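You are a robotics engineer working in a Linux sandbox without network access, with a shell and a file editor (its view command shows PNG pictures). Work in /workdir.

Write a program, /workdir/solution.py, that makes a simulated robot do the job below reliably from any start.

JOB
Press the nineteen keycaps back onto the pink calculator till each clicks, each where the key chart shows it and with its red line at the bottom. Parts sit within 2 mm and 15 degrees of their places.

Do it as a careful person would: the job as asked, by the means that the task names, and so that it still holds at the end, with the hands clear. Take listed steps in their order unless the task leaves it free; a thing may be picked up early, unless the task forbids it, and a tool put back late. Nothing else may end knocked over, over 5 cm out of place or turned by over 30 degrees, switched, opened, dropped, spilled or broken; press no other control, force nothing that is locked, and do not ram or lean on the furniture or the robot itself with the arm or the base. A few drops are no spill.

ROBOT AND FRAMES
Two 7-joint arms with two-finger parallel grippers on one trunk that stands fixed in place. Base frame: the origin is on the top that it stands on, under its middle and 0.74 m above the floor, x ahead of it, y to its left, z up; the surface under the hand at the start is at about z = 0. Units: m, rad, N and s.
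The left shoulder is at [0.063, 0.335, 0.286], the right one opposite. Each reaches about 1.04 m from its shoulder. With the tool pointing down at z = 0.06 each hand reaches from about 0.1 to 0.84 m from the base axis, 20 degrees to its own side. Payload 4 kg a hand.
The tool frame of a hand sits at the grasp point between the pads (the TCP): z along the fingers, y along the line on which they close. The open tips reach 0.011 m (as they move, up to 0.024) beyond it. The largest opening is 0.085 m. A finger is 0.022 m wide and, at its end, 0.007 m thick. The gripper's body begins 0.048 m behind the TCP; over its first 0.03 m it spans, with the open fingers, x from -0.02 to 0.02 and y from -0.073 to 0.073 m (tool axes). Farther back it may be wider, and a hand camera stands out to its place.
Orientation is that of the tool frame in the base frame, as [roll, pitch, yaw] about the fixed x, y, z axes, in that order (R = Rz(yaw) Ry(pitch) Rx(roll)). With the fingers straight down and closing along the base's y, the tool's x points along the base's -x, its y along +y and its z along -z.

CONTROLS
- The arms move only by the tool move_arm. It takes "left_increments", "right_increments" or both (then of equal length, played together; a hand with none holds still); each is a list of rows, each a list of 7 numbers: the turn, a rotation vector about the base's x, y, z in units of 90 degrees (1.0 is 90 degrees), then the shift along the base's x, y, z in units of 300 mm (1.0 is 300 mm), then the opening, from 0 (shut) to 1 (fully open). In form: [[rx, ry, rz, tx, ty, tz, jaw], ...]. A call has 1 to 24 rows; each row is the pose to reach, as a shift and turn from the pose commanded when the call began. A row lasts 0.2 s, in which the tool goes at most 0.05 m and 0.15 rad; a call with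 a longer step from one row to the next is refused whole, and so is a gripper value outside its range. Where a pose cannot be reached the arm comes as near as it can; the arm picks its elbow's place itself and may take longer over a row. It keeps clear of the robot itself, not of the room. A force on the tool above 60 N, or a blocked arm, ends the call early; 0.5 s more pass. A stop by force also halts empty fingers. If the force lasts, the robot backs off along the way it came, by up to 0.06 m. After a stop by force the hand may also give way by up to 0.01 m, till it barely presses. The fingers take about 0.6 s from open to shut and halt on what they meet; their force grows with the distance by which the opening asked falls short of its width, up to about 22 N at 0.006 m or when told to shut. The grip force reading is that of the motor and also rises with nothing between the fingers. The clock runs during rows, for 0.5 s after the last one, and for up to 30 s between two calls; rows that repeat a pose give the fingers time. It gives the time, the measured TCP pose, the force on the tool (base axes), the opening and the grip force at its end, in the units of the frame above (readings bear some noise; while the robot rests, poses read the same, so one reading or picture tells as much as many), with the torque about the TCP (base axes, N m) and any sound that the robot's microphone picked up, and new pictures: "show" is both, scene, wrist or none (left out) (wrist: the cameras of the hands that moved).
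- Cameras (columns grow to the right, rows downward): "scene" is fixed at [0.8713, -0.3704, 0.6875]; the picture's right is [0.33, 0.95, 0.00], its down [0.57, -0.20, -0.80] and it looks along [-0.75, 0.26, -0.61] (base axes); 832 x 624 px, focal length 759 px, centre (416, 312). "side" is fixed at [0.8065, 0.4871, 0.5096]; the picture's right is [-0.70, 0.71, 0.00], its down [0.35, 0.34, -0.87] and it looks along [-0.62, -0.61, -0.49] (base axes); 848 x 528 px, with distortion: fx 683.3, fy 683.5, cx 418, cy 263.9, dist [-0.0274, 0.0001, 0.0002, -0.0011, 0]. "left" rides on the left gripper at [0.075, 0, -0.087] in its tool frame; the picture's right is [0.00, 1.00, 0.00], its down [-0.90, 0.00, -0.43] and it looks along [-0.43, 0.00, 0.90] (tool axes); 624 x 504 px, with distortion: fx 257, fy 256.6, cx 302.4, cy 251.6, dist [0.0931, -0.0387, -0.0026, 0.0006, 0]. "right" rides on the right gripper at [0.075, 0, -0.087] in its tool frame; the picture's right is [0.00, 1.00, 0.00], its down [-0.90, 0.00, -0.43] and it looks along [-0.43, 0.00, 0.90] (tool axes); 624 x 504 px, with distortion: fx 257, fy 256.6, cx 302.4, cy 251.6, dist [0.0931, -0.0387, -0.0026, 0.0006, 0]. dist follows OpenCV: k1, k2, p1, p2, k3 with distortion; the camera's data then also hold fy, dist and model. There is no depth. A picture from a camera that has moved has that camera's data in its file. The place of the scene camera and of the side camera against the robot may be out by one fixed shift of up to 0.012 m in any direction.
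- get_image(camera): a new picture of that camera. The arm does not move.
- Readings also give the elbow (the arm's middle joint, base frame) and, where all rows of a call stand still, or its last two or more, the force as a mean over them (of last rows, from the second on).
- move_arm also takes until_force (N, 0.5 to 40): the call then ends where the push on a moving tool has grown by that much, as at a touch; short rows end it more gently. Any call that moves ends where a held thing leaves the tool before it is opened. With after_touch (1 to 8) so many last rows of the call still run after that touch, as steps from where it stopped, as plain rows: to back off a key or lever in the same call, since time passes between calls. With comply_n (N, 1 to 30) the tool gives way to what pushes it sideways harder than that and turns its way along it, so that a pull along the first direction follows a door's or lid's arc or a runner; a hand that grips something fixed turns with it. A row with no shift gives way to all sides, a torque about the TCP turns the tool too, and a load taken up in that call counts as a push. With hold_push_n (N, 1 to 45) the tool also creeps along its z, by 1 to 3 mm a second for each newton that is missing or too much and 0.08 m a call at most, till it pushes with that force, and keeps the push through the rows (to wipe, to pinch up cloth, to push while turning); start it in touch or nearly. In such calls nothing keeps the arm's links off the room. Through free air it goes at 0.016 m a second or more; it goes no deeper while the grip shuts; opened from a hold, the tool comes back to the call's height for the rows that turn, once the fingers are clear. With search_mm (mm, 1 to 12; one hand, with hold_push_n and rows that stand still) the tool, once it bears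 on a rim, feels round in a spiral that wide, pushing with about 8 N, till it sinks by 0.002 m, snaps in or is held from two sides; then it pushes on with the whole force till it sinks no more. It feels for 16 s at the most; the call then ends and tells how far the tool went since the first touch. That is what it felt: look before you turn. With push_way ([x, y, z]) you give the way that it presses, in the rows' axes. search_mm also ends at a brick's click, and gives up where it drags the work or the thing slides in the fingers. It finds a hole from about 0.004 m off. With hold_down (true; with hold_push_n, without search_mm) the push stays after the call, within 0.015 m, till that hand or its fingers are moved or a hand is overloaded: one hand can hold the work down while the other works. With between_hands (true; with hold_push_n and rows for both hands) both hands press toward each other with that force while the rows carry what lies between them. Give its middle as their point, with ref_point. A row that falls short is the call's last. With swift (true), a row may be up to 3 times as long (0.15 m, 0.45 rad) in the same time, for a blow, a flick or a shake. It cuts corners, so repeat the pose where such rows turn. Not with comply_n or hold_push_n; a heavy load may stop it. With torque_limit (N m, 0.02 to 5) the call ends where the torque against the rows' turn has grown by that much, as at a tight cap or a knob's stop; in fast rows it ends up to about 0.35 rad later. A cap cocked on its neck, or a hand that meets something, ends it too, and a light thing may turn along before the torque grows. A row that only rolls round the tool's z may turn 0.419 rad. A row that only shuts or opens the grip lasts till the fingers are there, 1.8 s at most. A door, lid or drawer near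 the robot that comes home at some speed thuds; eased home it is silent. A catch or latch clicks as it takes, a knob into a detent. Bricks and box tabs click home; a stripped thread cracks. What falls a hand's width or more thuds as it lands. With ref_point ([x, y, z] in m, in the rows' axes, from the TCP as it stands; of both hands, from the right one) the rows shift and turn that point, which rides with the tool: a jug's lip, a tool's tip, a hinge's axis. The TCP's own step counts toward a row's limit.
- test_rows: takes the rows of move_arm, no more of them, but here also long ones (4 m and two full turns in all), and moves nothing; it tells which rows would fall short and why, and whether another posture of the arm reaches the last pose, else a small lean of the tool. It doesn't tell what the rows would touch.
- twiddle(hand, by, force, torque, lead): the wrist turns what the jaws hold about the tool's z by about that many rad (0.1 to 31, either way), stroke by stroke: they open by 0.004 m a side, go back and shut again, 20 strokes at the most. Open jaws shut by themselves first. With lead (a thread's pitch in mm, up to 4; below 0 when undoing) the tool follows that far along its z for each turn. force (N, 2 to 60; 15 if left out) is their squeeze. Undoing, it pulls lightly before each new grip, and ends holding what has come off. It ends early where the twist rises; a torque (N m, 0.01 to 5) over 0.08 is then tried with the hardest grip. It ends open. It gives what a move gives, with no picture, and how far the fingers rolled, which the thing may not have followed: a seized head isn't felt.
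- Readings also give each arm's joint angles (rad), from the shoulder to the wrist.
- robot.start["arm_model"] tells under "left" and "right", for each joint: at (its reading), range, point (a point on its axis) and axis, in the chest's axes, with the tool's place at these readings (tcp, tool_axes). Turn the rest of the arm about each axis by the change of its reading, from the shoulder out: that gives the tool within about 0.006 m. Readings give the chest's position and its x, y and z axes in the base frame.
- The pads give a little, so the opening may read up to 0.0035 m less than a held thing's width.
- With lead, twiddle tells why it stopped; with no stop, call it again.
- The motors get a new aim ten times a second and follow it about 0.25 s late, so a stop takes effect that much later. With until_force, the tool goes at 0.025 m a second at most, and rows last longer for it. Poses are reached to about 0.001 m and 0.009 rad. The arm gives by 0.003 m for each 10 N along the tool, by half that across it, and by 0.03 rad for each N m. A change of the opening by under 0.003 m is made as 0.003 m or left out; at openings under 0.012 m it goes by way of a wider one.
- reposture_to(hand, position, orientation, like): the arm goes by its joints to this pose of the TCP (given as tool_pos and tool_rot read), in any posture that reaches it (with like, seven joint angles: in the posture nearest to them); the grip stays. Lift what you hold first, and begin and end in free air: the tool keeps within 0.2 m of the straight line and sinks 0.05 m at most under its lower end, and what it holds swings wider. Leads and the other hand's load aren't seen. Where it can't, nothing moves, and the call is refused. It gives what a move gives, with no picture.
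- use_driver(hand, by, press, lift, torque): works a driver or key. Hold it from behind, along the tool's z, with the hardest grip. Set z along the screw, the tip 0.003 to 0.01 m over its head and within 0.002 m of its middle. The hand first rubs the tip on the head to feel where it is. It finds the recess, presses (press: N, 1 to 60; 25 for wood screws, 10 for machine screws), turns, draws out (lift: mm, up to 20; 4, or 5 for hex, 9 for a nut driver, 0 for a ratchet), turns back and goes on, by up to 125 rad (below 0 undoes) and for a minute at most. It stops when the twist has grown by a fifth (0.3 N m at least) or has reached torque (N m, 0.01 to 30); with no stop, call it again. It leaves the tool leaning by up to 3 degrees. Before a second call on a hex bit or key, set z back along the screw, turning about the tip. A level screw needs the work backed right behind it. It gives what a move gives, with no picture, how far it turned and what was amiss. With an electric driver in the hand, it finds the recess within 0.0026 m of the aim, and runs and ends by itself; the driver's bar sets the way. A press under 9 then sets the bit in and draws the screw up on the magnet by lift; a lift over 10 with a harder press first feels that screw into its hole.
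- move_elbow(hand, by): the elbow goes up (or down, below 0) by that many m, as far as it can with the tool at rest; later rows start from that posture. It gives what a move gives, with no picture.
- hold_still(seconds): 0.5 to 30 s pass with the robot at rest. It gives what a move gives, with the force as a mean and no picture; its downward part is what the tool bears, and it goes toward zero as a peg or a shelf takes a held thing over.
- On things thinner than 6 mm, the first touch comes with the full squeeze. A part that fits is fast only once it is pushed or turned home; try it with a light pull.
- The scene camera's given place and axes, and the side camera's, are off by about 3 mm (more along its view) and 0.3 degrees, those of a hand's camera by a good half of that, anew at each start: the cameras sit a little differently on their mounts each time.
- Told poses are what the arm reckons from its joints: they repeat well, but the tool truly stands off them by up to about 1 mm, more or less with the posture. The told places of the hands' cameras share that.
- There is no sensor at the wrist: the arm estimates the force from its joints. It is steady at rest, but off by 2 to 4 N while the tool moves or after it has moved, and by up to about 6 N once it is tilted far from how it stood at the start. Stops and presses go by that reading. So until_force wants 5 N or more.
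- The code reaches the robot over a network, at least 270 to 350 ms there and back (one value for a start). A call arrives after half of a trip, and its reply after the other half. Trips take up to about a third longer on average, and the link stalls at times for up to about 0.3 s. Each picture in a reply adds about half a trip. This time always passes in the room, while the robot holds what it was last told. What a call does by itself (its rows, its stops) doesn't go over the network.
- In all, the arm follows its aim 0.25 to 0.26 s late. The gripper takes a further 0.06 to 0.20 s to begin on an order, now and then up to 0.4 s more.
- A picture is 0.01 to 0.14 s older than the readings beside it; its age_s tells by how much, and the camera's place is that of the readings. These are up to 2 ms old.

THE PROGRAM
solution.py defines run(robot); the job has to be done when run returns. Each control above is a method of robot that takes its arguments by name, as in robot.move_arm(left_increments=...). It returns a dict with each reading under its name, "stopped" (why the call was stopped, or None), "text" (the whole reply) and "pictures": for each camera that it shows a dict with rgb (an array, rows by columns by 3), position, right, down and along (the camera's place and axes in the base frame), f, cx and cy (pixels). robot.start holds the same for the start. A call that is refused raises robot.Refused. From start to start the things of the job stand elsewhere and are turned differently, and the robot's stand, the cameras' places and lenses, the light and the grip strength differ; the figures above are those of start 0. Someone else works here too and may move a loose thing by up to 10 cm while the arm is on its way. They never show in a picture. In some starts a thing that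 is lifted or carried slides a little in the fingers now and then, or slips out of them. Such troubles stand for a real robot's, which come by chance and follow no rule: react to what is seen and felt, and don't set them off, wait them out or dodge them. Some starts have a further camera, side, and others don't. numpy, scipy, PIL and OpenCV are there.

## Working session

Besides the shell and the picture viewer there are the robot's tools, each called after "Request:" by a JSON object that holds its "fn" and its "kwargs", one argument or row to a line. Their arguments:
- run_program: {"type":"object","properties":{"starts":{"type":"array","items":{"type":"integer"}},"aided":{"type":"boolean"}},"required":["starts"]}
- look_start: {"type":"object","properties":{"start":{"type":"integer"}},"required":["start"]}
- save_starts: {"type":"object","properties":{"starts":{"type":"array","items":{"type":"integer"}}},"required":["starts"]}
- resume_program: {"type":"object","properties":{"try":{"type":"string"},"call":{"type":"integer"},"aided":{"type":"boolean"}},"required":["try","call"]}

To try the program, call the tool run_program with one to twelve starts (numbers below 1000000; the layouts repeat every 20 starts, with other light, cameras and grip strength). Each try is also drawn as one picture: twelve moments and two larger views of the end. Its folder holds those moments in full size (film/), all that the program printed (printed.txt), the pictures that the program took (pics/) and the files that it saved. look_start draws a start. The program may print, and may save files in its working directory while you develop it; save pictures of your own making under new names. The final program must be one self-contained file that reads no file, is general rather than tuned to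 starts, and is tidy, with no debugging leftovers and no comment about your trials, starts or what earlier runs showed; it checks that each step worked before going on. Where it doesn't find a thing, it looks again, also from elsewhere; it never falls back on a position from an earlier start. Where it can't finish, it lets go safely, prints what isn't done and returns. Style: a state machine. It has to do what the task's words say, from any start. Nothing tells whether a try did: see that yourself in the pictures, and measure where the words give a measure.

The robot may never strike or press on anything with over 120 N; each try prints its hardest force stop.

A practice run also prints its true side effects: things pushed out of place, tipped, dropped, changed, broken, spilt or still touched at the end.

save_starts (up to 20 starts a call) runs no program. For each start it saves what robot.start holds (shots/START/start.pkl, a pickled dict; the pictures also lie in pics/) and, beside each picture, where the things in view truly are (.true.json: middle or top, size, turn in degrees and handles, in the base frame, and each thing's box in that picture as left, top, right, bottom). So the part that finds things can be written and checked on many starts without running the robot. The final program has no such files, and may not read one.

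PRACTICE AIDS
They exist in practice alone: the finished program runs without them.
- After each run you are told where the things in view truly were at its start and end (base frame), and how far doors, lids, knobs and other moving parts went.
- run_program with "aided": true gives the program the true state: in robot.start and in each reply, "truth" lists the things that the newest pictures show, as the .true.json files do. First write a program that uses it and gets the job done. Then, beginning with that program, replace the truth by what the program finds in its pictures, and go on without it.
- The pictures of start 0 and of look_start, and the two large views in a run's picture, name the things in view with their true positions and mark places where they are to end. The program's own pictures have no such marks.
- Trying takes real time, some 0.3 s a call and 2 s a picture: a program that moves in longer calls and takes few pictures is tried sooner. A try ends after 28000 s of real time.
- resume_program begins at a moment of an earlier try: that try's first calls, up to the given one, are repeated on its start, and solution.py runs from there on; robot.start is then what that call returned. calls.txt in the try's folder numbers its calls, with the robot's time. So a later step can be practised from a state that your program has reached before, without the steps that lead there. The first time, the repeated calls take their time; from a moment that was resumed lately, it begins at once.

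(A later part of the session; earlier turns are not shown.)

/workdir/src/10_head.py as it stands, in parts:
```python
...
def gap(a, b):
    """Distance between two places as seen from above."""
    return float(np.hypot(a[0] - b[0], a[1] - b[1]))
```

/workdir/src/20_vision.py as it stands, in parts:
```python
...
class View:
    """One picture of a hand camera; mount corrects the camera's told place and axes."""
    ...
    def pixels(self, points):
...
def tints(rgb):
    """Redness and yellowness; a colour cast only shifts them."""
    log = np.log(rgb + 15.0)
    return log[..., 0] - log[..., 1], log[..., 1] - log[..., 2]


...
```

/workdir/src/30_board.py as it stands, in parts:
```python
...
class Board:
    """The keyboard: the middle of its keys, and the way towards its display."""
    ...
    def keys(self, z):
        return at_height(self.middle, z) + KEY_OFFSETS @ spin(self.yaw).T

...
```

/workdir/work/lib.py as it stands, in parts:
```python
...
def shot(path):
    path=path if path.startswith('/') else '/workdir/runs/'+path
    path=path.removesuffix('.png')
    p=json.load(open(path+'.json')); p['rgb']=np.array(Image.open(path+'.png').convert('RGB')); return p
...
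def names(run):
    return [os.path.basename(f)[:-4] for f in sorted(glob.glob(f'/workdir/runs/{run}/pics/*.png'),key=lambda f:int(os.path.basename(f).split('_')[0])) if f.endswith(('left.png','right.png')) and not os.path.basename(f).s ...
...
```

Request:
{"fn": "run_program", "kwargs": {
  "starts": [5,11,15,1],
  "aided": true
}}

```text
start 5: the program ran to its end; ended at 644 s after 386 calls; force stops 0; side effects: keycap equals on the floor; picture: runs/013_start5/film.png
truly, at the start (base frame, m): desk calculator middle [0.274, -0.133, 0.018], turned -91.0 degrees; keycap middle [0.217, -0.257, 0.006], turned -175.0 degrees; keycap middle [0.296, 0.006, 0.006], turned -143.0 degrees; keycap middle [0.214, 0.048, 0.006], turned -115.0 degrees; keycap middle [0.304, -0.248, 0.006], turned -85.0 degrees; keycap middle [0.222, 0.109, 0.006], turned -103.0 degrees; keycap middle [0.219, 0.005, 0.006], turned -168.0 degrees; keycap middle [0.338, 0.184, 0.006], turned -24.0 degrees; keycap middle [0.348, -0.252, 0.006], turned -55.0 degrees; keycap middle [0.344, 0.017, 0.006], turned -166.0 degrees; keycap middle [0.33, 0.106, 0.006], turned -79.0 degrees; keycap middle [0.269, 0.052, 0.006], turned -61.0 degrees; keycap middle [0.219, -0.32, 0.006], turned -28.0 degrees; keycap middle [0.213, 0.17, 0.006], turned 4.0 degrees; keycap middle [0.336, -0.405, 0.006], turned 99.0 degrees; keycap middle [0.258, -0.246, 0.006], turned 7.0 degrees
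truly, at the end (base frame, m): desk calculator middle [0.276, -0.139, 0.018], turned -89.0 degrees; keycap middle [0.217, -0.257, 0.006], turned -175.0 degrees; keycap middle [0.295, -0.139, 0.026], turned -89.0 degrees; keycap middle [0.296, -0.166, 0.026], turned -90.0 degrees; keycap middle [0.296, -0.193, 0.026], turned -88.0 degrees; keycap middle [0.268, -0.085, 0.026], turned -7.0 degrees; keycap middle [0.279, -0.248, 0.006], turned 31.0 degrees; keycap middle [0.268, -0.139, 0.026], turned -89.0 degrees; keycap middle [0.331, 0.028, 0.01], turned 54.0 degrees; keycap middle [0.269, -0.193, 0.026], turned -88.0 degrees; keycap middle [0.241, -0.086, 0.026], turned -88.0 degrees; keycap middle [0.23, -0.123, 0.024], turned -128.0 degrees; keycap middle [0.256, -0.126, 0.026], turned -136.0 degrees; keycap middle [0.242, -0.167, 0.026], turned -91.0 degrees; keycap middle [0.164, -0.069, 0.006], turned -120.0 degrees; keycap middle [0.257, -0.246, 0.006], turned 6.0 degrees

start 11: the program ran to its end; ended at 1232 s after 811 calls; force stops 0; side effects: none; picture: runs/013_start11/film.png
truly, at the start (base frame, m): desk calculator middle [0.23, 0.03, 0.018], turned -90.0 degrees; keycap middle [0.167, -0.089, 0.006], turned -94.0 degrees; keycap middle [0.237, 0.142, 0.006], turned -28.0 degrees; keycap middle [0.18, 0.202, 0.006], turned -93.0 degrees; keycap middle [0.289, -0.083, 0.006], turned 165.0 degrees; keycap middle [0.167, 0.275, 0.006], turned -124.0 degrees; keycap middle [0.161, 0.149, 0.006], turned -95.0 degrees; keycap middle [0.224, 0.367, 0.006], turned 153.0 degrees; keycap middle [0.158, -0.169, 0.006], turned -67.0 degrees; keycap middle [0.296, 0.134, 0.006], turned 161.0 degrees; keycap middle [0.32, 0.219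, 0.006], turned -106.0 degrees; keycap middle [0.247, 0.2, 0.006], turned -71.0 degrees; keycap middle [0.191, -0.221, 0.006], turned 179.0 degrees; keycap middle [0.241, 0.274, 0.006], turned -100.0 degrees; keycap middle [0.298, -0.187, 0.006], turned 134.0 degrees; keycap middle [0.206, -0.082, 0.006], turned -84.0 degrees
truly, at the end (base frame, m): desk calculator middle [0.233, 0.033, 0.018], turned -89.0 degrees; keycap middle [0.251, 0.061, 0.026], turned -89.0 degrees; keycap middle [0.261, 0.027, 0.026], turned -60.0 degrees; keycap middle [0.267, 0.074, 0.025], turned -43.0 degrees; keycap middle [0.253, -0.02, 0.026], turned -90.0 degrees; keycap middle [0.274, -0.098, 0.006], turned -154.0 degrees; keycap middle [0.241, 0.038, 0.026], turned 11.0 degrees; keycap middle [0.251, 0.193, 0.006], turned -51.0 degrees; keycap middle [0.152, -0.11, 0.006], turned -30.0 degrees; keycap middle [0.226, -0.021, 0.026], turned -172.0 degrees; keycap middle [0.197, 0.087, 0.026], turned -90.0 degrees; keycap middle [0.197, 0.06, 0.026], turned -94.0 degrees; keycap middle [0.198, 0.033, 0.026], turned -89.0 degrees; keycap middle [0.005, 0.202, 0.01], turned 112.0 degrees; keycap middle [0.2, 0.036, 0.041], turned 31.0 degrees; keycap middle [0.17, 0.086, 0.026], turned -88.0 degrees

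start 15: the program ran to its end; ended at 2029 s after 1230 calls; force stops 0; side effects: none; picture: runs/013_start15/film.png
truly, at the start (base frame, m): desk calculator middle [0.28, -0.02, 0.018], turned -90.0 degrees; keycap middle [0.206, -0.127, 0.006], turned -96.0 degrees; keycap middle [0.278, 0.1, 0.006], turned -122.0 degrees; keycap middle [0.213, 0.153, 0.006], turned -87.0 degrees; keycap middle [0.323, -0.126, 0.006], turned -143.0 degrees; keycap middle [0.232, 0.239, 0.006], turned -142.0 degrees; keycap middle [0.23, 0.092, 0.006], turned -100.0 degrees; keycap middle [0.256, 0.348, 0.006], turned -111.0 degrees; keycap middle [0.206, -0.188, 0.006], turned -30.0 degrees; keycap middle [0.341, 0.105, 0.006], turned -58.0 degrees; keycap middle [0.374, 0.171, 0.006], turned -59.0 degrees; keycap middle [0.289, 0.167, 0.006], turned -94.0 degrees; keycap middle [0.362, -0.291, 0.006], turned -28.0 degrees; keycap middle [0.228, 0.196, 0.006], turned 77.0 degrees; keycap middle [0.358, -0.239, 0.006], turned -71.0 degrees; keycap middle [0.277, -0.139, 0.006], turned -106.0 degrees
truly, at the end (base frame, m): desk calculator middle [0.28, -0.021, 0.018], turned -90.0 degrees; keycap middle [0.206, -0.128, 0.006], turned -100.0 degrees; keycap middle [0.257, 0.019, 0.026], turned -27.0 degrees; keycap middle [0.288, -0.03, 0.025], turned 150.0 degrees; keycap middle [0.337, 0.208, 0.01], turned 96.0 degrees; keycap middle [0.272, 0.033, 0.026], turned -90.0 degrees; keycap middle [0.248, 0.0, 0.037], turned -81.0 degrees; keycap middle [0.353, 0.185, 0.006], turned -58.0 degrees; keycap middle [0.132, 0.002, 0.006], turned 119.0 degrees; keycap middle [0.227, -0.159, 0.006], turned 17.0 degrees; keycap middle [0.253, 0.083, 0.01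], turned 148.0 degrees; keycap middle [0.245, 0.006, 0.026], turned -173.0 degrees; keycap middle [0.227, -0.056, 0.028], turned -139.0 degrees; keycap middle [0.245, -0.048, 0.026], turned -89.0 degrees; keycap middle [0.245, -0.075, 0.026], turned -95.0 degrees; keycap middle [0.218, 0.033, 0.026], turned -88.0 degrees

start 1: the program ran to its end; ended at 734 s after 435 calls; force stops 0; side effects: none; picture: runs/013_start1/film.png
truly, at the start (base frame, m): desk calculator middle [0.23, 0.03, 0.018], turned -90.0 degrees; keycap middle [0.162, -0.097, 0.006], turned 173.0 degrees; keycap middle [0.228, 0.15, 0.006], turned -122.0 degrees; keycap middle [0.277, 0.222, 0.006], turned -91.0 degrees; keycap middle [0.283, -0.086, 0.006], turned -140.0 degrees; keycap middle [0.239, 0.294, 0.006], turned 102.0 degrees; keycap middle [0.166, 0.158, 0.006], turned -109.0 degrees; keycap middle [0.198, 0.345, 0.006], turned -44.0 degrees; keycap middle [0.169, -0.168, 0.006], turned -48.0 degrees; keycap middle [0.275, 0.15, 0.006], turned 88.0 degrees; keycap middle [0.316, 0.189, 0.006], turned -90.0 degrees; keycap middle [0.155, 0.231, 0.006], turned -92.0 degrees; keycap middle [0.165, -0.216, 0.006], turned -57.0 degrees; keycap middle [0.232, 0.23, 0.006], turned -86.0 degrees; keycap middle [0.273, -0.183, 0.006], turned 53.0 degrees; keycap middle [0.272, -0.136, 0.006], turned -110.0 degrees
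truly, at the end (base frame, m): desk calculator middle [0.23, 0.028, 0.018], turned -90.0 degrees; keycap middle [0.257, 0.055, 0.027], turned -64.0 degrees; keycap middle [0.229, -0.13, 0.006], turned 156.0 degrees; keycap middle [0.066, 0.011, 0.006], turned 81.0 degrees; keycap middle [0.249, -0.026, 0.026], turned -91.0 degrees; keycap middle [0.231, 0.135, 0.006], turned 61.0 degrees; keycap middle [0.227, -0.221, 0.006], turned -92.0 degrees; keycap middle [0.198, 0.345, 0.006], turned -44.0 degrees; keycap middle [0.124, 0.07, 0.01], turned 39.0 degrees; keycap middle [0.222, -0.026, 0.026], turned -91.0 degrees; keycap middle [0.195, 0.082, 0.026], turned -173.0 degrees; keycap middle [0.238, -0.006, 0.026], turned -48.0 degrees; keycap middle [0.195, 0.028, 0.026], turned -91.0 degrees; keycap middle [0.183, -0.004, 0.026], turned -40.0 degrees; keycap middle [0.195, -0.026, 0.026], turned -90.0 degrees; keycap middle [0.168, 0.082, 0.026], turned -90.0 degrees
```

```bash
cd /workdir; python3 work/odd.py 013 22 | cut -c1-150; grep -h TOUCH runs/013*/debug.txt | cut -c1-70
```

```text
== 013_start1 56
 97.5 l miss 0.9 | #21 [166.6 81.8 26.3] tw4.93 op19.6 key 15 D 17 2
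 0.0 - test row 12: joint 6, 7 at its end (1 is at the shoulder); short by 0.001 m and 0.855 rad; another posture of the a |
 135.1 l barred left [0.257 0.041 0.048] 5.69 0.0 | #26 [219.7 -25.9 48. ] tw0.93 op0.0 key 9 D 16 4
 0.0 - test row 12: joint 6, 7 at its end (1 is at the shoulder); short by 0.002 m and 0.89 rad; another posture of the ar |
 135.1 l barred left [0.266 0.041 0.048] 5.67 0.0 | #26 [219.7 -25.9 48. ] tw0.93 op0.0 key 9 D 16 4
 0.0 - test row 12: joint 6, 7 at its end (1 is at the shoulder); short by 0.002 m and 0.908 rad; another posture of the a |
 135.1 l barred left [0.275 0.041 0.048] 5.65 0.0 | #26 [219.7 -25.9 48. ] tw0.93 op0.0 key 9 D 16 4
 0.0 - test row 12: joint 6, 7 at its end (1 is at the shoulder); short by 0.002 m and 0.942 rad; another posture of the a |
 135.1 l barred left [0.29 0.041 0.048] 5.62 0.0 | #26 [219.7 -25.9 48. ] tw0.93 op0.0 key 9 D 16 4
 157.4 l line_up>straighten | #28 [247.9 53.4 48.6] tw2.65 op25.6 key 1 D 15 4
 158.7 l rests [] | #29 [248.2 54.1 47.8] tw2.65 op25.6 key 1 D 15 4
 158.7 l straighten>examine | #29 [248.2 54.1 47.8] tw2.65 op25.6 key 1 D 15 4
 0.0 - test row 12: joint 6, 7 at its end (1 is at the shoulder); short by 0.001 m and 0.262 rad; another posture of the a |
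 165.1 l barred left [0.194 0.041 0.075] 4.55 0.0 | #31 [300.8 68.9 75.5] tw1.10 op29.6 key 1 D 15 4
 0.0 - test row 13: joint 6, 7 at its end (1 is at the shoulder); short by 0.001 m and 0.14 rad; another posture of the ar |
 165.1 l barred left [0.209 0.016 0.075] 5.07 0.0 | #31 [300.8 68.9 75.5] tw1.10 op29.6 key 1 D 15 4
 0.0 - test row 12: joint 6, 7 at its end (1 is at the shoulder); short by 0.002 m and 0.332 rad; another posture of the a |
 165.1 l barred left [0.233 0.002 0.075] 5.55 0.0 | #31 [300.8 68.9 75.5] tw1.10 op29.6 key 1 D 15 4
 173.5 l examine>choose | #32 [176.2 107.3 74.8] tw4.51 op29.6 key 1 D 15 4
 186.4 l line_up>find_keyboard | #34 [193.4 82.4 47.8] tw4.49 op19.6 key 10 D 14 4
 191.7 l find_keyboard>carry | #36 [169.5 31.9 100.2] tw4.37 op19.6 key 10 D 14 4
 202.6 l line_up>straighten | #37 [194.4 81.7 48.3] tw3.08 op25.6 key 10 D 14 4
== 013_start11 106
 0.0 - test row 12: the arm would meet the robot's body; short by 0.001 m and 1.169 rad; another posture of the arm reache |
 90.9 l barred left [ 0.248 -0.024 0.048] 0.82 0.002000002536541374 | #19 [289.3 -82.4 48.5] tw5.26 op19.6 key 4 D 17 2
 90.9 l carry>set_down | #19 [289.3 -82.4 48.5] tw5.26 op19.6 key 4 D 17 2
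 131.7 l approach>choose | #26 [295. 134.4 48.1] tw5.42 op30.0 17 3
 0.0 - test row 13: the arm would meet the robot's body; short by 0.003 m and 1.257 rad; another posture of the arm reache |
 140.7 l barred left [ 0.222 -0.024 0.048] 1.5 -0.004000005073042164 | #27 [315.5 183.7 47.9] tw5.25 op20.0 key 9 D 16 3
 140.7 l carry>set_down | #27 [315.5 183.7 47.9] tw5.25 op20.0 key 9 D 16 3
 0.0 - test row 12: the arm would meet the robot's body; short by 0.002 m and 0.855 rad; another posture of the arm reache |
 158.1 l barred left [ 0.221 -0.024 0.048] 0.97 -0.004000025814183106 | #30 [314.9 183.3 48.4] tw4.73 op19.6 key 9 D 16 3
 158.1 l carry>set_down | #30 [314.9 183.3 48.4] tw4.73 op19.6 key 9 D 16 3
 196.1 l TOUCH 0.057 | #37 [258.5 44.5 19.2] tw5.70 op0.0 key 10 D 16 4 stopped in row 1 (left hand): the force on the tool changed by as much as was 
 202.5 l TOUCH 0.066 | #38 [267.9 44. 21.3] tw5.67 op0.0 key 10 D 16 4 stopped in row 1 (left hand): the force on the tool changed by as much as was a
 209.0 l TOUCH 0.075 | #39 [276.2 44.4 24.6] tw5.66 op0.0 key 10 D 16 4 stopped in row 1 (left hand): the force on the tool changed by as much as was 
 215.1 l TOUCH 0.09 | #40 [291.4 45. 30.5] tw5.62 op0.0 key 10 D 16 4 stopped in row 1 (left hand): the force on the tool changed by as much as was as
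 235.3 l line_up>straighten | #42 [248.2 29.9 47.9] tw5.15 op26.4 key 2 D 15 4
 236.6 l rests [] | #43 [250.1 29.8 48. ] tw5.15 op26.4 key 2 D 15 4
 236.6 l straighten>examine | #43 [250.1 29.8 48. ] tw5.15 op26.4 key 2 D 15 4
 247.1 l examine>choose | #46 [288.4 68. 74.8] tw1.65 op30.4 key 2 D 15 4
 270.5 l line_up>straighten | #48 [222.1 -23.2 48.4] tw3.22 op26.4 key 9 D 14 4
 271.7 l rests [(0.98, 0.8, -92)] | #49 [222. -23.9 47.9] tw3.22 op26.4 key 9 D 14 4
 280.2 l rests [(0.99, 0.4, -85)] | #50 [221.9 -24.8 47.8] tw3.22 op26.0 key 9 D 14 4
 288.6 l rests [(0.98, 0.5, -84)] | #51 [221.6 -24.6 48.3] tw3.22 op26.0 key 9 D 14 4
== 013_start15 122
 80.0 r miss 1.1 | #17 [218.6 32. 26.7] tw0.68 op20.1 key 15 D 18 1
 155.3 r TOUCH 0.057 | #28 [308.9 -7.7 19.5] tw0.65 op0.0 key 17 D 16 4 stopped in row 1 (right hand): the force on the tool changed by as much as was
 163.3 r TOUCH 0.066 | #29 [316.9 -8.1 21. ] tw0.67 op0.0 key 17 D 16 4 stopped in row 1 (right hand): the force on the tool changed by as much as was
 171.2 r TOUCH 0.075 | #30 [326.8 -6.8 25. ] tw0.68 op0.0 key 17 D 16 4 stopped in row 1 (right hand): the force on the tool changed by as much as was
 178.8 r TOUCH 0.09 | #31 [341. -7.7 30.5] tw0.71 op0.0 key 17 D 16 4 stopped in row 1 (right hand): the force on the tool changed by as much as was a
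 201.6 r line_up>straighten | #33 [245.3 32.7 48.1] tw2.53 op26.4 key 10 D 15 4
 202.8 r rests [] | #34 [244.2 32.4 47.9] tw2.52 op26.4 key 10 D 15 4
 202.8 r straighten>examine | #34 [244.2 32.4 47.9] tw2.52 op26.4 key 10 D 15 4
 0.0 - test row 13: joint 7 at its end (1 is at the shoulder); short by 0.001 m and 1.065 rad; another posture of the arm |
 210.8 r barred right [0.316 0.086 0.075] 4.99 0.0 | #36 [216.9 80.8 74.5] tw0.87 op30.3 key 10 D 15 4
 0.0 - test row 12: the arm would meet the robot's body; short by 0.001 m and 1.065 rad; another posture of the arm reache |
 210.8 r barred right [0.299 0.103 0.075] 5.21 0.0 | #36 [216.9 80.8 74.5] tw0.87 op30.3 key 10 D 15 4
 0.0 - test row 12: the arm would meet the robot's body; short by 0.001 m and 1.239 rad; another posture of the arm reache |
 210.8 r barred right [0.279 0.114 0.075] 5.42 0.0 | #36 [216.9 80.8 74.5] tw0.87 op30.3 key 10 D 15 4
 0.0 - test row 12: the arm would meet the robot's body; short by 0.001 m and 1.326 rad; another posture of the arm reache |
 210.8 r barred right [0.257 0.121 0.075] 5.64 0.0 | #36 [216.9 80.8 74.5] tw0.87 op30.3 key 10 D 15 4
 0.0 - test row 12: the arm would meet the robot's body; short by 0.001 m and 1.169 rad; another posture of the arm reache |
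 210.8 r barred right [0.292 0.06 0.125] 5.76 0.0 | #36 [216.9 80.8 74.5] tw0.87 op30.3 key 10 D 15 4
 219.5 r examine>choose | #37 [211.9 -49.2 125.1] tw4.14 op30.3 key 10 D 15 4
 240.7 r line_up>straighten | #39 [244.7 6.8 47.9] tw3.36 op26.4 key 11 D 14 4
 241.9 r rests [(0.98, 0.3, -88)] | #40 [244.5 6.7 47.4] tw3.36 op26.4 key 11 D 14 4
 250.1 r rests [(0.98, 0.4, -83)] | #41 [244.9 5.8 48.2] tw3.36 op26.1 key 11 D 14 4
== 013_start5 29
 0.0 - test row 12: joint 6, 7 at its end (1 is at the shoulder); short by 0.002 m and 0.716 rad; another posture of the a |
 173.4 r barred right [ 0.302 -0.121 0.048] 0.82 0.0 | #33 [ 264.1 -188.1 48.2] tw5.65 op0.0 key 9 D 16 4
 0.0 - test row 12: joint 6, 7 at its end (1 is at the shoulder); short by 0.002 m and 0.75 rad; another posture of the ar |
 173.4 r barred right [ 0.311 -0.122 0.048] 0.84 0.0 | #33 [ 264.1 -188.1 48.2] tw5.65 op0.0 key 9 D 16 4
 0.0 - test row 12: joint 6, 7 at its end (1 is at the shoulder); short by 0.003 m and 0.768 rad; another posture of the a |
 173.4 r barred right [ 0.32 -0.122 0.048] 0.86 0.0 | #33 [ 264.1 -188.1 48.2] tw5.65 op0.0 key 9 D 16 4
 0.0 - test row 12: joint 6, 7 at its end (1 is at the shoulder); short by 0.002 m and 0.82 rad; another posture of the ar |
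 173.4 r barred right [ 0.335 -0.122 0.048] 0.89 0.0 | #33 [ 264.1 -188.1 48.2] tw5.65 op0.0 key 9 D 16 4
 194.2 r line_up>straighten | #35 [ 237.9 -106.1 48.7] tw4.88 op26.4 key 11 D 15 4
 195.4 r rests [] | #36 [ 238.3 -107.1 48.2] tw4.89 op26.4 key 11 D 15 4
 195.4 r straighten>examine | #36 [ 238.3 -107.1 48.2] tw4.89 op26.4 key 11 D 15 4
 205.8 r examine>choose | #39 [200.2 -66.7 75.2] tw1.26 op30.4 key 11 D 15 4
 226.6 r line_up>straighten | #41 [267.3 -79.4 47.6] tw3.10 op25.6 key 5 D 14 4
 227.9 r rests [(0.96, 0.5, 97)] | #42 [267.2 -79.5 47.6] tw3.10 op25.6 key 5 D 14 4
 236.2 r rests [(0.96, 0.3, 83)] | #43 [266.8 -79.2 48. ] tw3.10 op26.0 key 5 D 14 4
 244.6 r rests [(0.96, 0.3, 82)] | #44 [266.9 -80. 48.5] tw3.10 op26.0 key 5 D 14 4
 252.8 r rests [(0.96, 0.7, 83)] | #45 [266.6 -79.1 48.3] tw3.10 op26.0 key 5 D 14 4
 261.1 r rests [(0.96, 0.8, 82)] | #46 [266.6 -79.8 47.9] tw3.10 op26.0 key 5 D 14 4
 269.4 r rests [(0.96, 0.6, 82)] | #47 [266.8 -79.3 48.3] tw3.10 op26.0 key 5 D 14 4
 409.2 r STRAY [66, 67, 68] | #68 [ 356.1 -203.4 75.1] tw5.34 op29.6 key 7 D 10 9
 439.8 r STRAY [71, 72, 73] | #73 [255.3 77.4 75.4] tw1.49 op30.4 key 7 D 9 9
 469.2 r STRAY [76, 77, 78] | #78 [ 283.4 -115.9 74.5] tw5.77 op30.4 key 7 D 9 9
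 196.1 l TOUCH 0.057 | #37 [258.5  44.5  19.2] tw5.70 q7 -1.72 ln0.00 
 202.5 l TOUCH 0.066 | #38 [267.9  44.   21.3] tw5.67 q7 -1.70 ln-0.00
 209.0 l TOUCH 0.075 | #39 [276.2  44.4  24.6] tw5.66 q7 -1.72 ln0.00 
 215.1 l TOUCH 0.09 | #40 [291.4  45.   30.5] tw5.62 q7 -1.71 ln-0.00 
 155.3 r TOUCH 0.057 | #28 [308.9  -7.7  19.5] tw0.65 q7 -2.40 ln0.00 
 163.3 r TOUCH 0.066 | #29 [316.9  -8.1  21. ] tw0.67 q7 -2.40 ln0.00 
 171.2 r TOUCH 0.075 | #30 [326.8  -6.8  25. ] tw0.68 q7 -2.37 ln-0.00
 178.8 r TOUCH 0.09 | #31 [341.   -7.7  30.5] tw0.71 q7 -2.34 ln-0.00 
```

```bash
cd /workdir
for s in 11 15; do python3 work/odd.py 013_start$s 300 | grep -v "test\|barred\|TOUCH\|rests" | awk 'NR>12' | cut -c1-110 | head -24; done
```

```text
 471.0 r lower>carry | #79 [252.8 5.9 48.6] tw4.20 op19.6 key 3 D 10 8
 471.0 r carry>set_down | #79 [252.8 5.9 48.6] tw4.20 op19.6 key 3 D 10 8
 495.6 r lower>carry | #84 [251.6 5.2 48.3] tw4.23 op19.6 key 3 D 10 8
 502.7 r lower>carry | #86 [251.4 5.9 48.3] tw4.24 op19.6 key 3 D 10 8
 509.7 r lower>carry | #88 [252. 5.8 48.5] tw4.24 op19.6 key 3 D 10 8
 516.8 r lower>carry | #90 [252.5 5.1 48.2] tw4.24 op19.6 key 3 D 10 8
 516.8 r carry>set_down | #90 [252.5 5.1 48.2] tw4.24 op19.6 key 3 D 10 8
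 541.7 r lower>carry | #95 [252.6 4.8 48.2] tw4.18 op19.6 key 3 D 10 8
 549.0 r lower>carry | #97 [252.9 5.1 48.8] tw4.18 op19.6 key 3 D 10 8
 556.0 r lower>carry | #99 [252.3 5.5 48.9] tw4.18 op19.6 key 3 D 10 8
 563.1 r lower>carry | #101 [253.2 5.1 48.3] tw4.18 op19.6 key 3 D 10 8
 563.1 r carry>set_down | #101 [253.2 5.1 48.3] tw4.18 op19.6 key 3 D 10 8
 587.5 r lower>carry | #106 [252.3 5. 48.3] tw4.18 op19.6 key 3 D 10 8
 594.6 r lower>carry | #108 [253. 5.8 48.3] tw4.18 op19.6 key 3 D 10 8
 601.8 r lower>carry | #110 [252.7 5.5 48.3] tw4.18 op19.6 key 3 D 10 8
 608.9 r lower>carry | #112 [252.9 5. 48.1] tw4.18 op19.6 key 3 D 10 8
 608.9 r carry>set_down | #112 [252.9 5. 48.1] tw4.18 op19.6 key 3 D 10 8
 633.9 r lower>carry | #117 [252.1 5.2 48.4] tw4.20 op19.6 key 3 D 10 8
 641.4 r lower>carry | #119 [252.3 5.4 48. ] tw4.20 op19.6 key 3 D 10 8
 648.7 r lower>carry | #121 [252.7 5.8 47.8] tw4.20 op19.6 key 3 D 10 8
 656.1 r lower>carry | #123 [252.8 5.4 48.3] tw4.20 op19.6 key 3 D 10 8
 656.1 r carry>set_down | #123 [252.8 5.4 48.3] tw4.20 op19.6 key 3 D 10 8
 680.3 r lower>carry | #128 [252.3 5.2 48.8] tw4.19 op19.6 key 3 D 10 8
 687.6 r lower>carry | #130 [252.5 6.1 48.5] tw4.19 op19.6 key 3 D 10 8
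 469.2 r pick>set_down | #72 [337.9 104.6 48.5] tw4.22 op20.1 key 9 R 11 7
 487.8 r pick>set_down | #75 [338.7 103.5 48.1] tw4.23 op20.1 key 9 R 11 7
 506.1 r pick>set_down | #78 [338.1 103.7 48.1] tw4.23 op20.1 key 9 R 11 7
 524.3 r pick>set_down | #81 [338.6 103.9 48.4] tw4.23 op20.1 key 9 R 11 7
 542.3 r pick>set_down | #84 [337.9 104.4 48.4] tw4.22 op20.1 key 9 R 11 7
 560.7 r pick>set_down | #87 [339. 104.1 48.1] tw4.22 op20.1 key 9 R 11 7
 578.7 r pick>set_down | #90 [212.3 153.4 48.2] tw4.22 op20.1 key 3 R 11 7
 595.8 r pick>set_down | #93 [209.5 152. 48. ] tw4.21 op20.1 key 3 R 11 7
 612.6 r pick>set_down | #96 [208.7 152.3 48.3] tw4.21 op20.1 key 3 R 11 7
 629.6 r pick>set_down | #99 [209.7 151.5 48. ] tw4.22 op20.1 key 3 R 11 7
 646.6 r pick>set_down | #102 [210. 152.4 48.1] tw4.22 op20.1 key 3 R 11 7
 663.9 r pick>set_down | #105 [210.3 151.9 48.6] tw4.22 op20.1 key 3 R 11 7
 681.3 r pick>set_down | #108 [210. 152.1 48.2] tw4.22 op20.1 key 3 R 11 7
 698.4 r pick>set_down | #111 [210.4 152. 48.1] tw4.22 op20.1 key 3 R 11 7
 715.6 r pick>set_down | #114 [209.6 152. 48. ] tw4.22 op20.1 key 3 R 11 7
 732.8 r pick>set_down | #117 [209.2 151.7 47.8] tw4.22 op20.1 key 3 R 11 7
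 749.6 r pick>set_down | #120 [209.7 152.2 48.7] tw4.22 op20.1 key 3 R 11 7
 767.0 r pick>set_down | #123 [210.3 151.5 47.9] tw4.22 op19.5 key 3 R 11 7
 785.1 r pick>set_down | #126 [278.1 100.9 47.7] tw4.90 op20.1 key 2 R 11 7
 804.0 r pick>set_down | #129 [274.8 99.4 48.2] tw4.90 op19.5 key 2 R 11 7
 823.2 r pick>set_down | #132 [264.1 102.6 48.6] tw4.88 ln-0.25 op19.5 key 2 R 11 7
 842.3 r pick>set_down | #135 [276. 99.6 48.6] tw4.90 op19.5 key 2 R 11 7
 861.2 r pick>set_down | #138 [264.4 102.1 47.8] tw4.88 ln-0.26 op19.5 key 2 R 11 7
 880.4 r pick>set_down | #141 [265.8 101.1 48.2] tw4.88 ln-0.26 op19.5 key 2 R 11 7
```

```bash
cd /workdir/work && cat > sdata.py <<'E'
from lib import *
def load(runs=('013_start1','013_start5','013_start11','013_start15')):
    out=[]
    for run in runs:
        ns=names(run)
        for e in pickle.load(open(f'/workdir/runs/{run}/strays.pkl','rb')):
            if len(e['views'])<2: continue
            e['run']=run; e['V']=[View(shot(f'{run}/pics/{ns[i-1]}'),e['mount']) for i in e['views']]
            th={}
            for t in e['truth']:
                for x in (t['things'] if isinstance(t,dict) else t or []):
                    if 'keycap' in x['name']: th[tuple(x['centre'])]=x
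            e['things']=list(th.values()); e['B']=Board(*e['board'])
            out.append(e)
    return out
E
cat > t24.py <<'E'
from sdata import *
D=load(); print(len(D)); print(D[0]['things'][0])
ims=[]
for n,e in enumerate(D):
    known=[e['B'].keys(0)[k] for k in e['mounted']]+e['loose']
    un=[x for x in e['things'] if min(gap(x['centre'],k) for k in known)>0.003]
    un.sort(key=lambda x:gap(x['centre'],e['at']))
    print(n,e['run'][9:],[(round(gap(x['centre'],e['at'])*1e3),round(x['centre'][2]*1e3),x['tilt']) for x in un[:4]],end=' | ')
    if not un: continue
    c=np.array(un[0]['centre']); row=[]
    for v in e['V'][:2]:
        u=v.pixels(c); M=np.array([[2,0,70-2*u[0]],[0,2,70-2*u[1]]],float)
        im=cv2.warpAffine(v.rgb[...,::-1].astype('u1'),M,(140,140),flags=cv2.INTER_CUBIC); cv2.putText(im,str(n),(2,12),0,0.45,(0,0,255),1); ims.append(im)
while len(ims)%10: ims.append(ims[0]*0)
cv2.imwrite('a.png',np.vstack([np.hstack(ims[i:i+10]) for i in range(0,len(ims),10)]))
E
python3 t24.py
```

```text
35
{'name': 'keycap', 'centre': [0.257, 0.055, 0.027], 'size': [0.02, 0.02, 0.011], 'yaw': -66.0, 'tilt': 40, 'foot_top_z': [0.013, 0.04]}
0 1 [(67, 10, 90), (70, 27, 40)] | 1 1 [(252, 27, 40), (287, 10, 90)] | 2 1 [(13, 27, 40), (146, 10, 90)] | 3 1 [(107, 27, 40), (142, 10, 90)] | 4 1 [(95, 10, 90), (124, 27, 40)] | 5 1 [(175, 27, 40), (227, 10, 90)] | 6 1 [(17, 26, 146), (98, 27, 40), (105, 10, 90)] | 7 1 [(32, 6, 180), (115, 27, 40), (142, 10, 90), (169, 26, 146)] | 8 1 [(22, 26, 151), (44, 26, 151), (73, 27, 40), (94, 10, 90)] | 9 5 [(89, 26, 31)] | 10 5 [(36, 10, 90), (185, 26, 31)] | 11 5 [(9, 26, 31), (187, 10, 90)] | 12 5 [(108, 10, 90), (110, 26, 31)] | 13 5 [(53, 26, 31), (128, 10, 90)] | 14 5 [(12, 24, 17), (15, 26, 90), (179, 10, 90)] | 15 5 [(114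, 24, 17), (123, 26, 90), (123, 10, 90)] | 16 5 [(32, 24, 17), (41, 26, 90), (153, 10, 90)] | 17 11 [(35, 26, 147), (54, 26, 37)] | 18 11 [(116, 26, 37), (131, 26, 147)] | 19 11 [(11, 25, 22), (41, 26, 37), (44, 26, 147)] | 20 11 [(216, 26, 37), (217, 26, 147), (260, 25, 22), (394, 10, 90)] | 21 11 [(69, 26, 147), (80, 26, 37), (112, 25, 22), (277, 10, 90)] | 22 11 [(119, 26, 37), (131, 26, 147), (166, 25, 22), (389, 10, 90)] | 23 11 [(2, 41, 90), (43, 26, 147), (63, 26, 37), (78, 25, 22)] | 24 11 [(62, 25, 22), (106, 26, 148), (108, 26, 37), (131, 41, 90)] | 25 11 [(30, 25, 21), (73, 26, 148), (77, 26, 37), (93, 6, 180)] | 26 15 [(55, 27, 41), (62, 25, 26)] | 27 15 [(55, 6, 180), (152, 27, 41), (214, 25, 26)] | 28 15 [(30, 26, 90), (51, 10, 90), (86, 25, 26), (192, 6, 180)] | 29 15 [(132, 25, 26), (167, 26, 90), (229, 10, 90), (354, 6, 180)] | 30 15 [(2, 37, 0), (19, 26, 90), (51, 25, 26), (81, 10, 90)] | 31 15 [(40, 6, 180), (163, 10, 90), (219, 26, 90), (240, 37, 0)] | 32 15 [(22, 28, 127), (45, 37, 0), (65, 26, 90), (67, 25, 26)] | 33 15 [(12, 10, 90), (29, 6, 180), (161, 10, 90), (215, 26, 90)] | 34 15 [(45, 37, 0), (54, 26, 90), (67, 28, 127), (91, 10, 90)] | 
```

View /workdir/work/a.png

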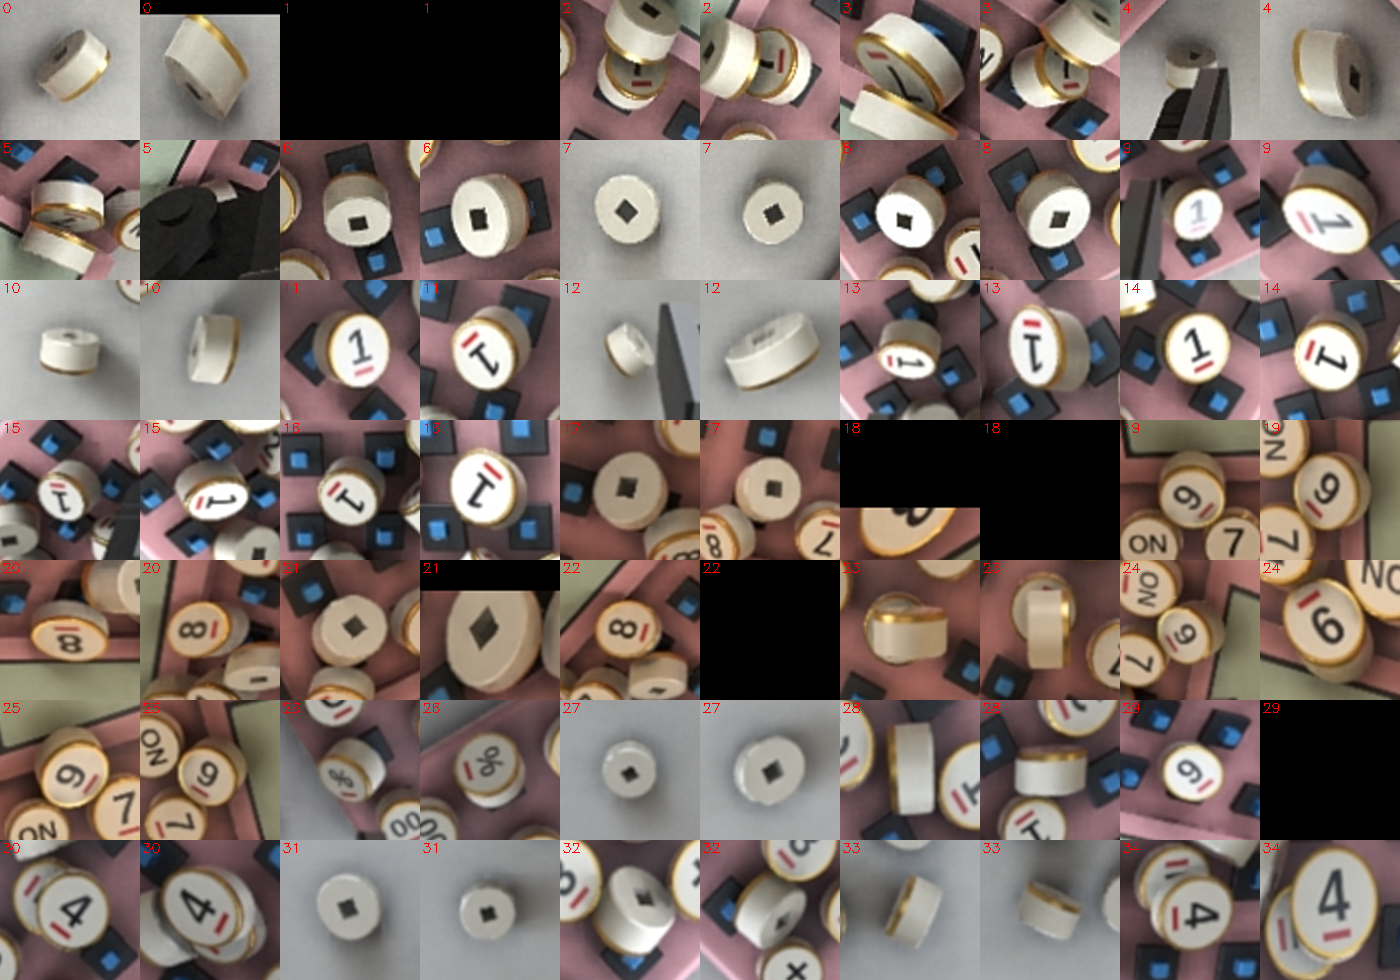

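```bash
cd /workdir/work && cat > t25.py <<'E'
from sdata import *
D=load()
def maps(v):
    rgb=cv2.GaussianBlur(v.rgb,(0,0),1.0); red,yel=tints(rgb); g=rgb[...,1]
    top=np.s_[:int(v.finger_row)]
    br=g[top]>np.percentile(g[top],50)
    r0,y0=np.median(red[top][br]),np.median(yel[top][br])
    return red-r0,yel-y0,g/np.median(g[top][br])
ims=[]
for n in (0,10,17,25,27,32,33,14):
    e=D[n]; known=[e['B'].keys(0)[k] for k in e['mounted']]+e['loose']
    un=[x for x in e['things'] if min(gap(x['centre'],k) for k in known)>0.003]
    un.sort(key=lambda x:gap(x['centre'],e['at'])); c=np.array(un[0]['centre'])
    v=e['V'][0]; r,y,g=maps(v); u=v.pixels(c); M=np.array([[1,0,125-u[0]],[0,1,90-u[1]]],float)
    for im in (v.rgb[...,::-1], np.dstack([128+r*400]*3), np.dstack([128+y*600]*3)):
        ims.append(cv2.warpAffine(im.clip(0,255).astype('u1'),M,(250,180)))
cv2.imwrite('a.png',np.vstack([np.hstack(ims[i:i+6]) for i in range(0,len(ims),6)]))
E
python3 t25.py
```

```text
(no output)
```

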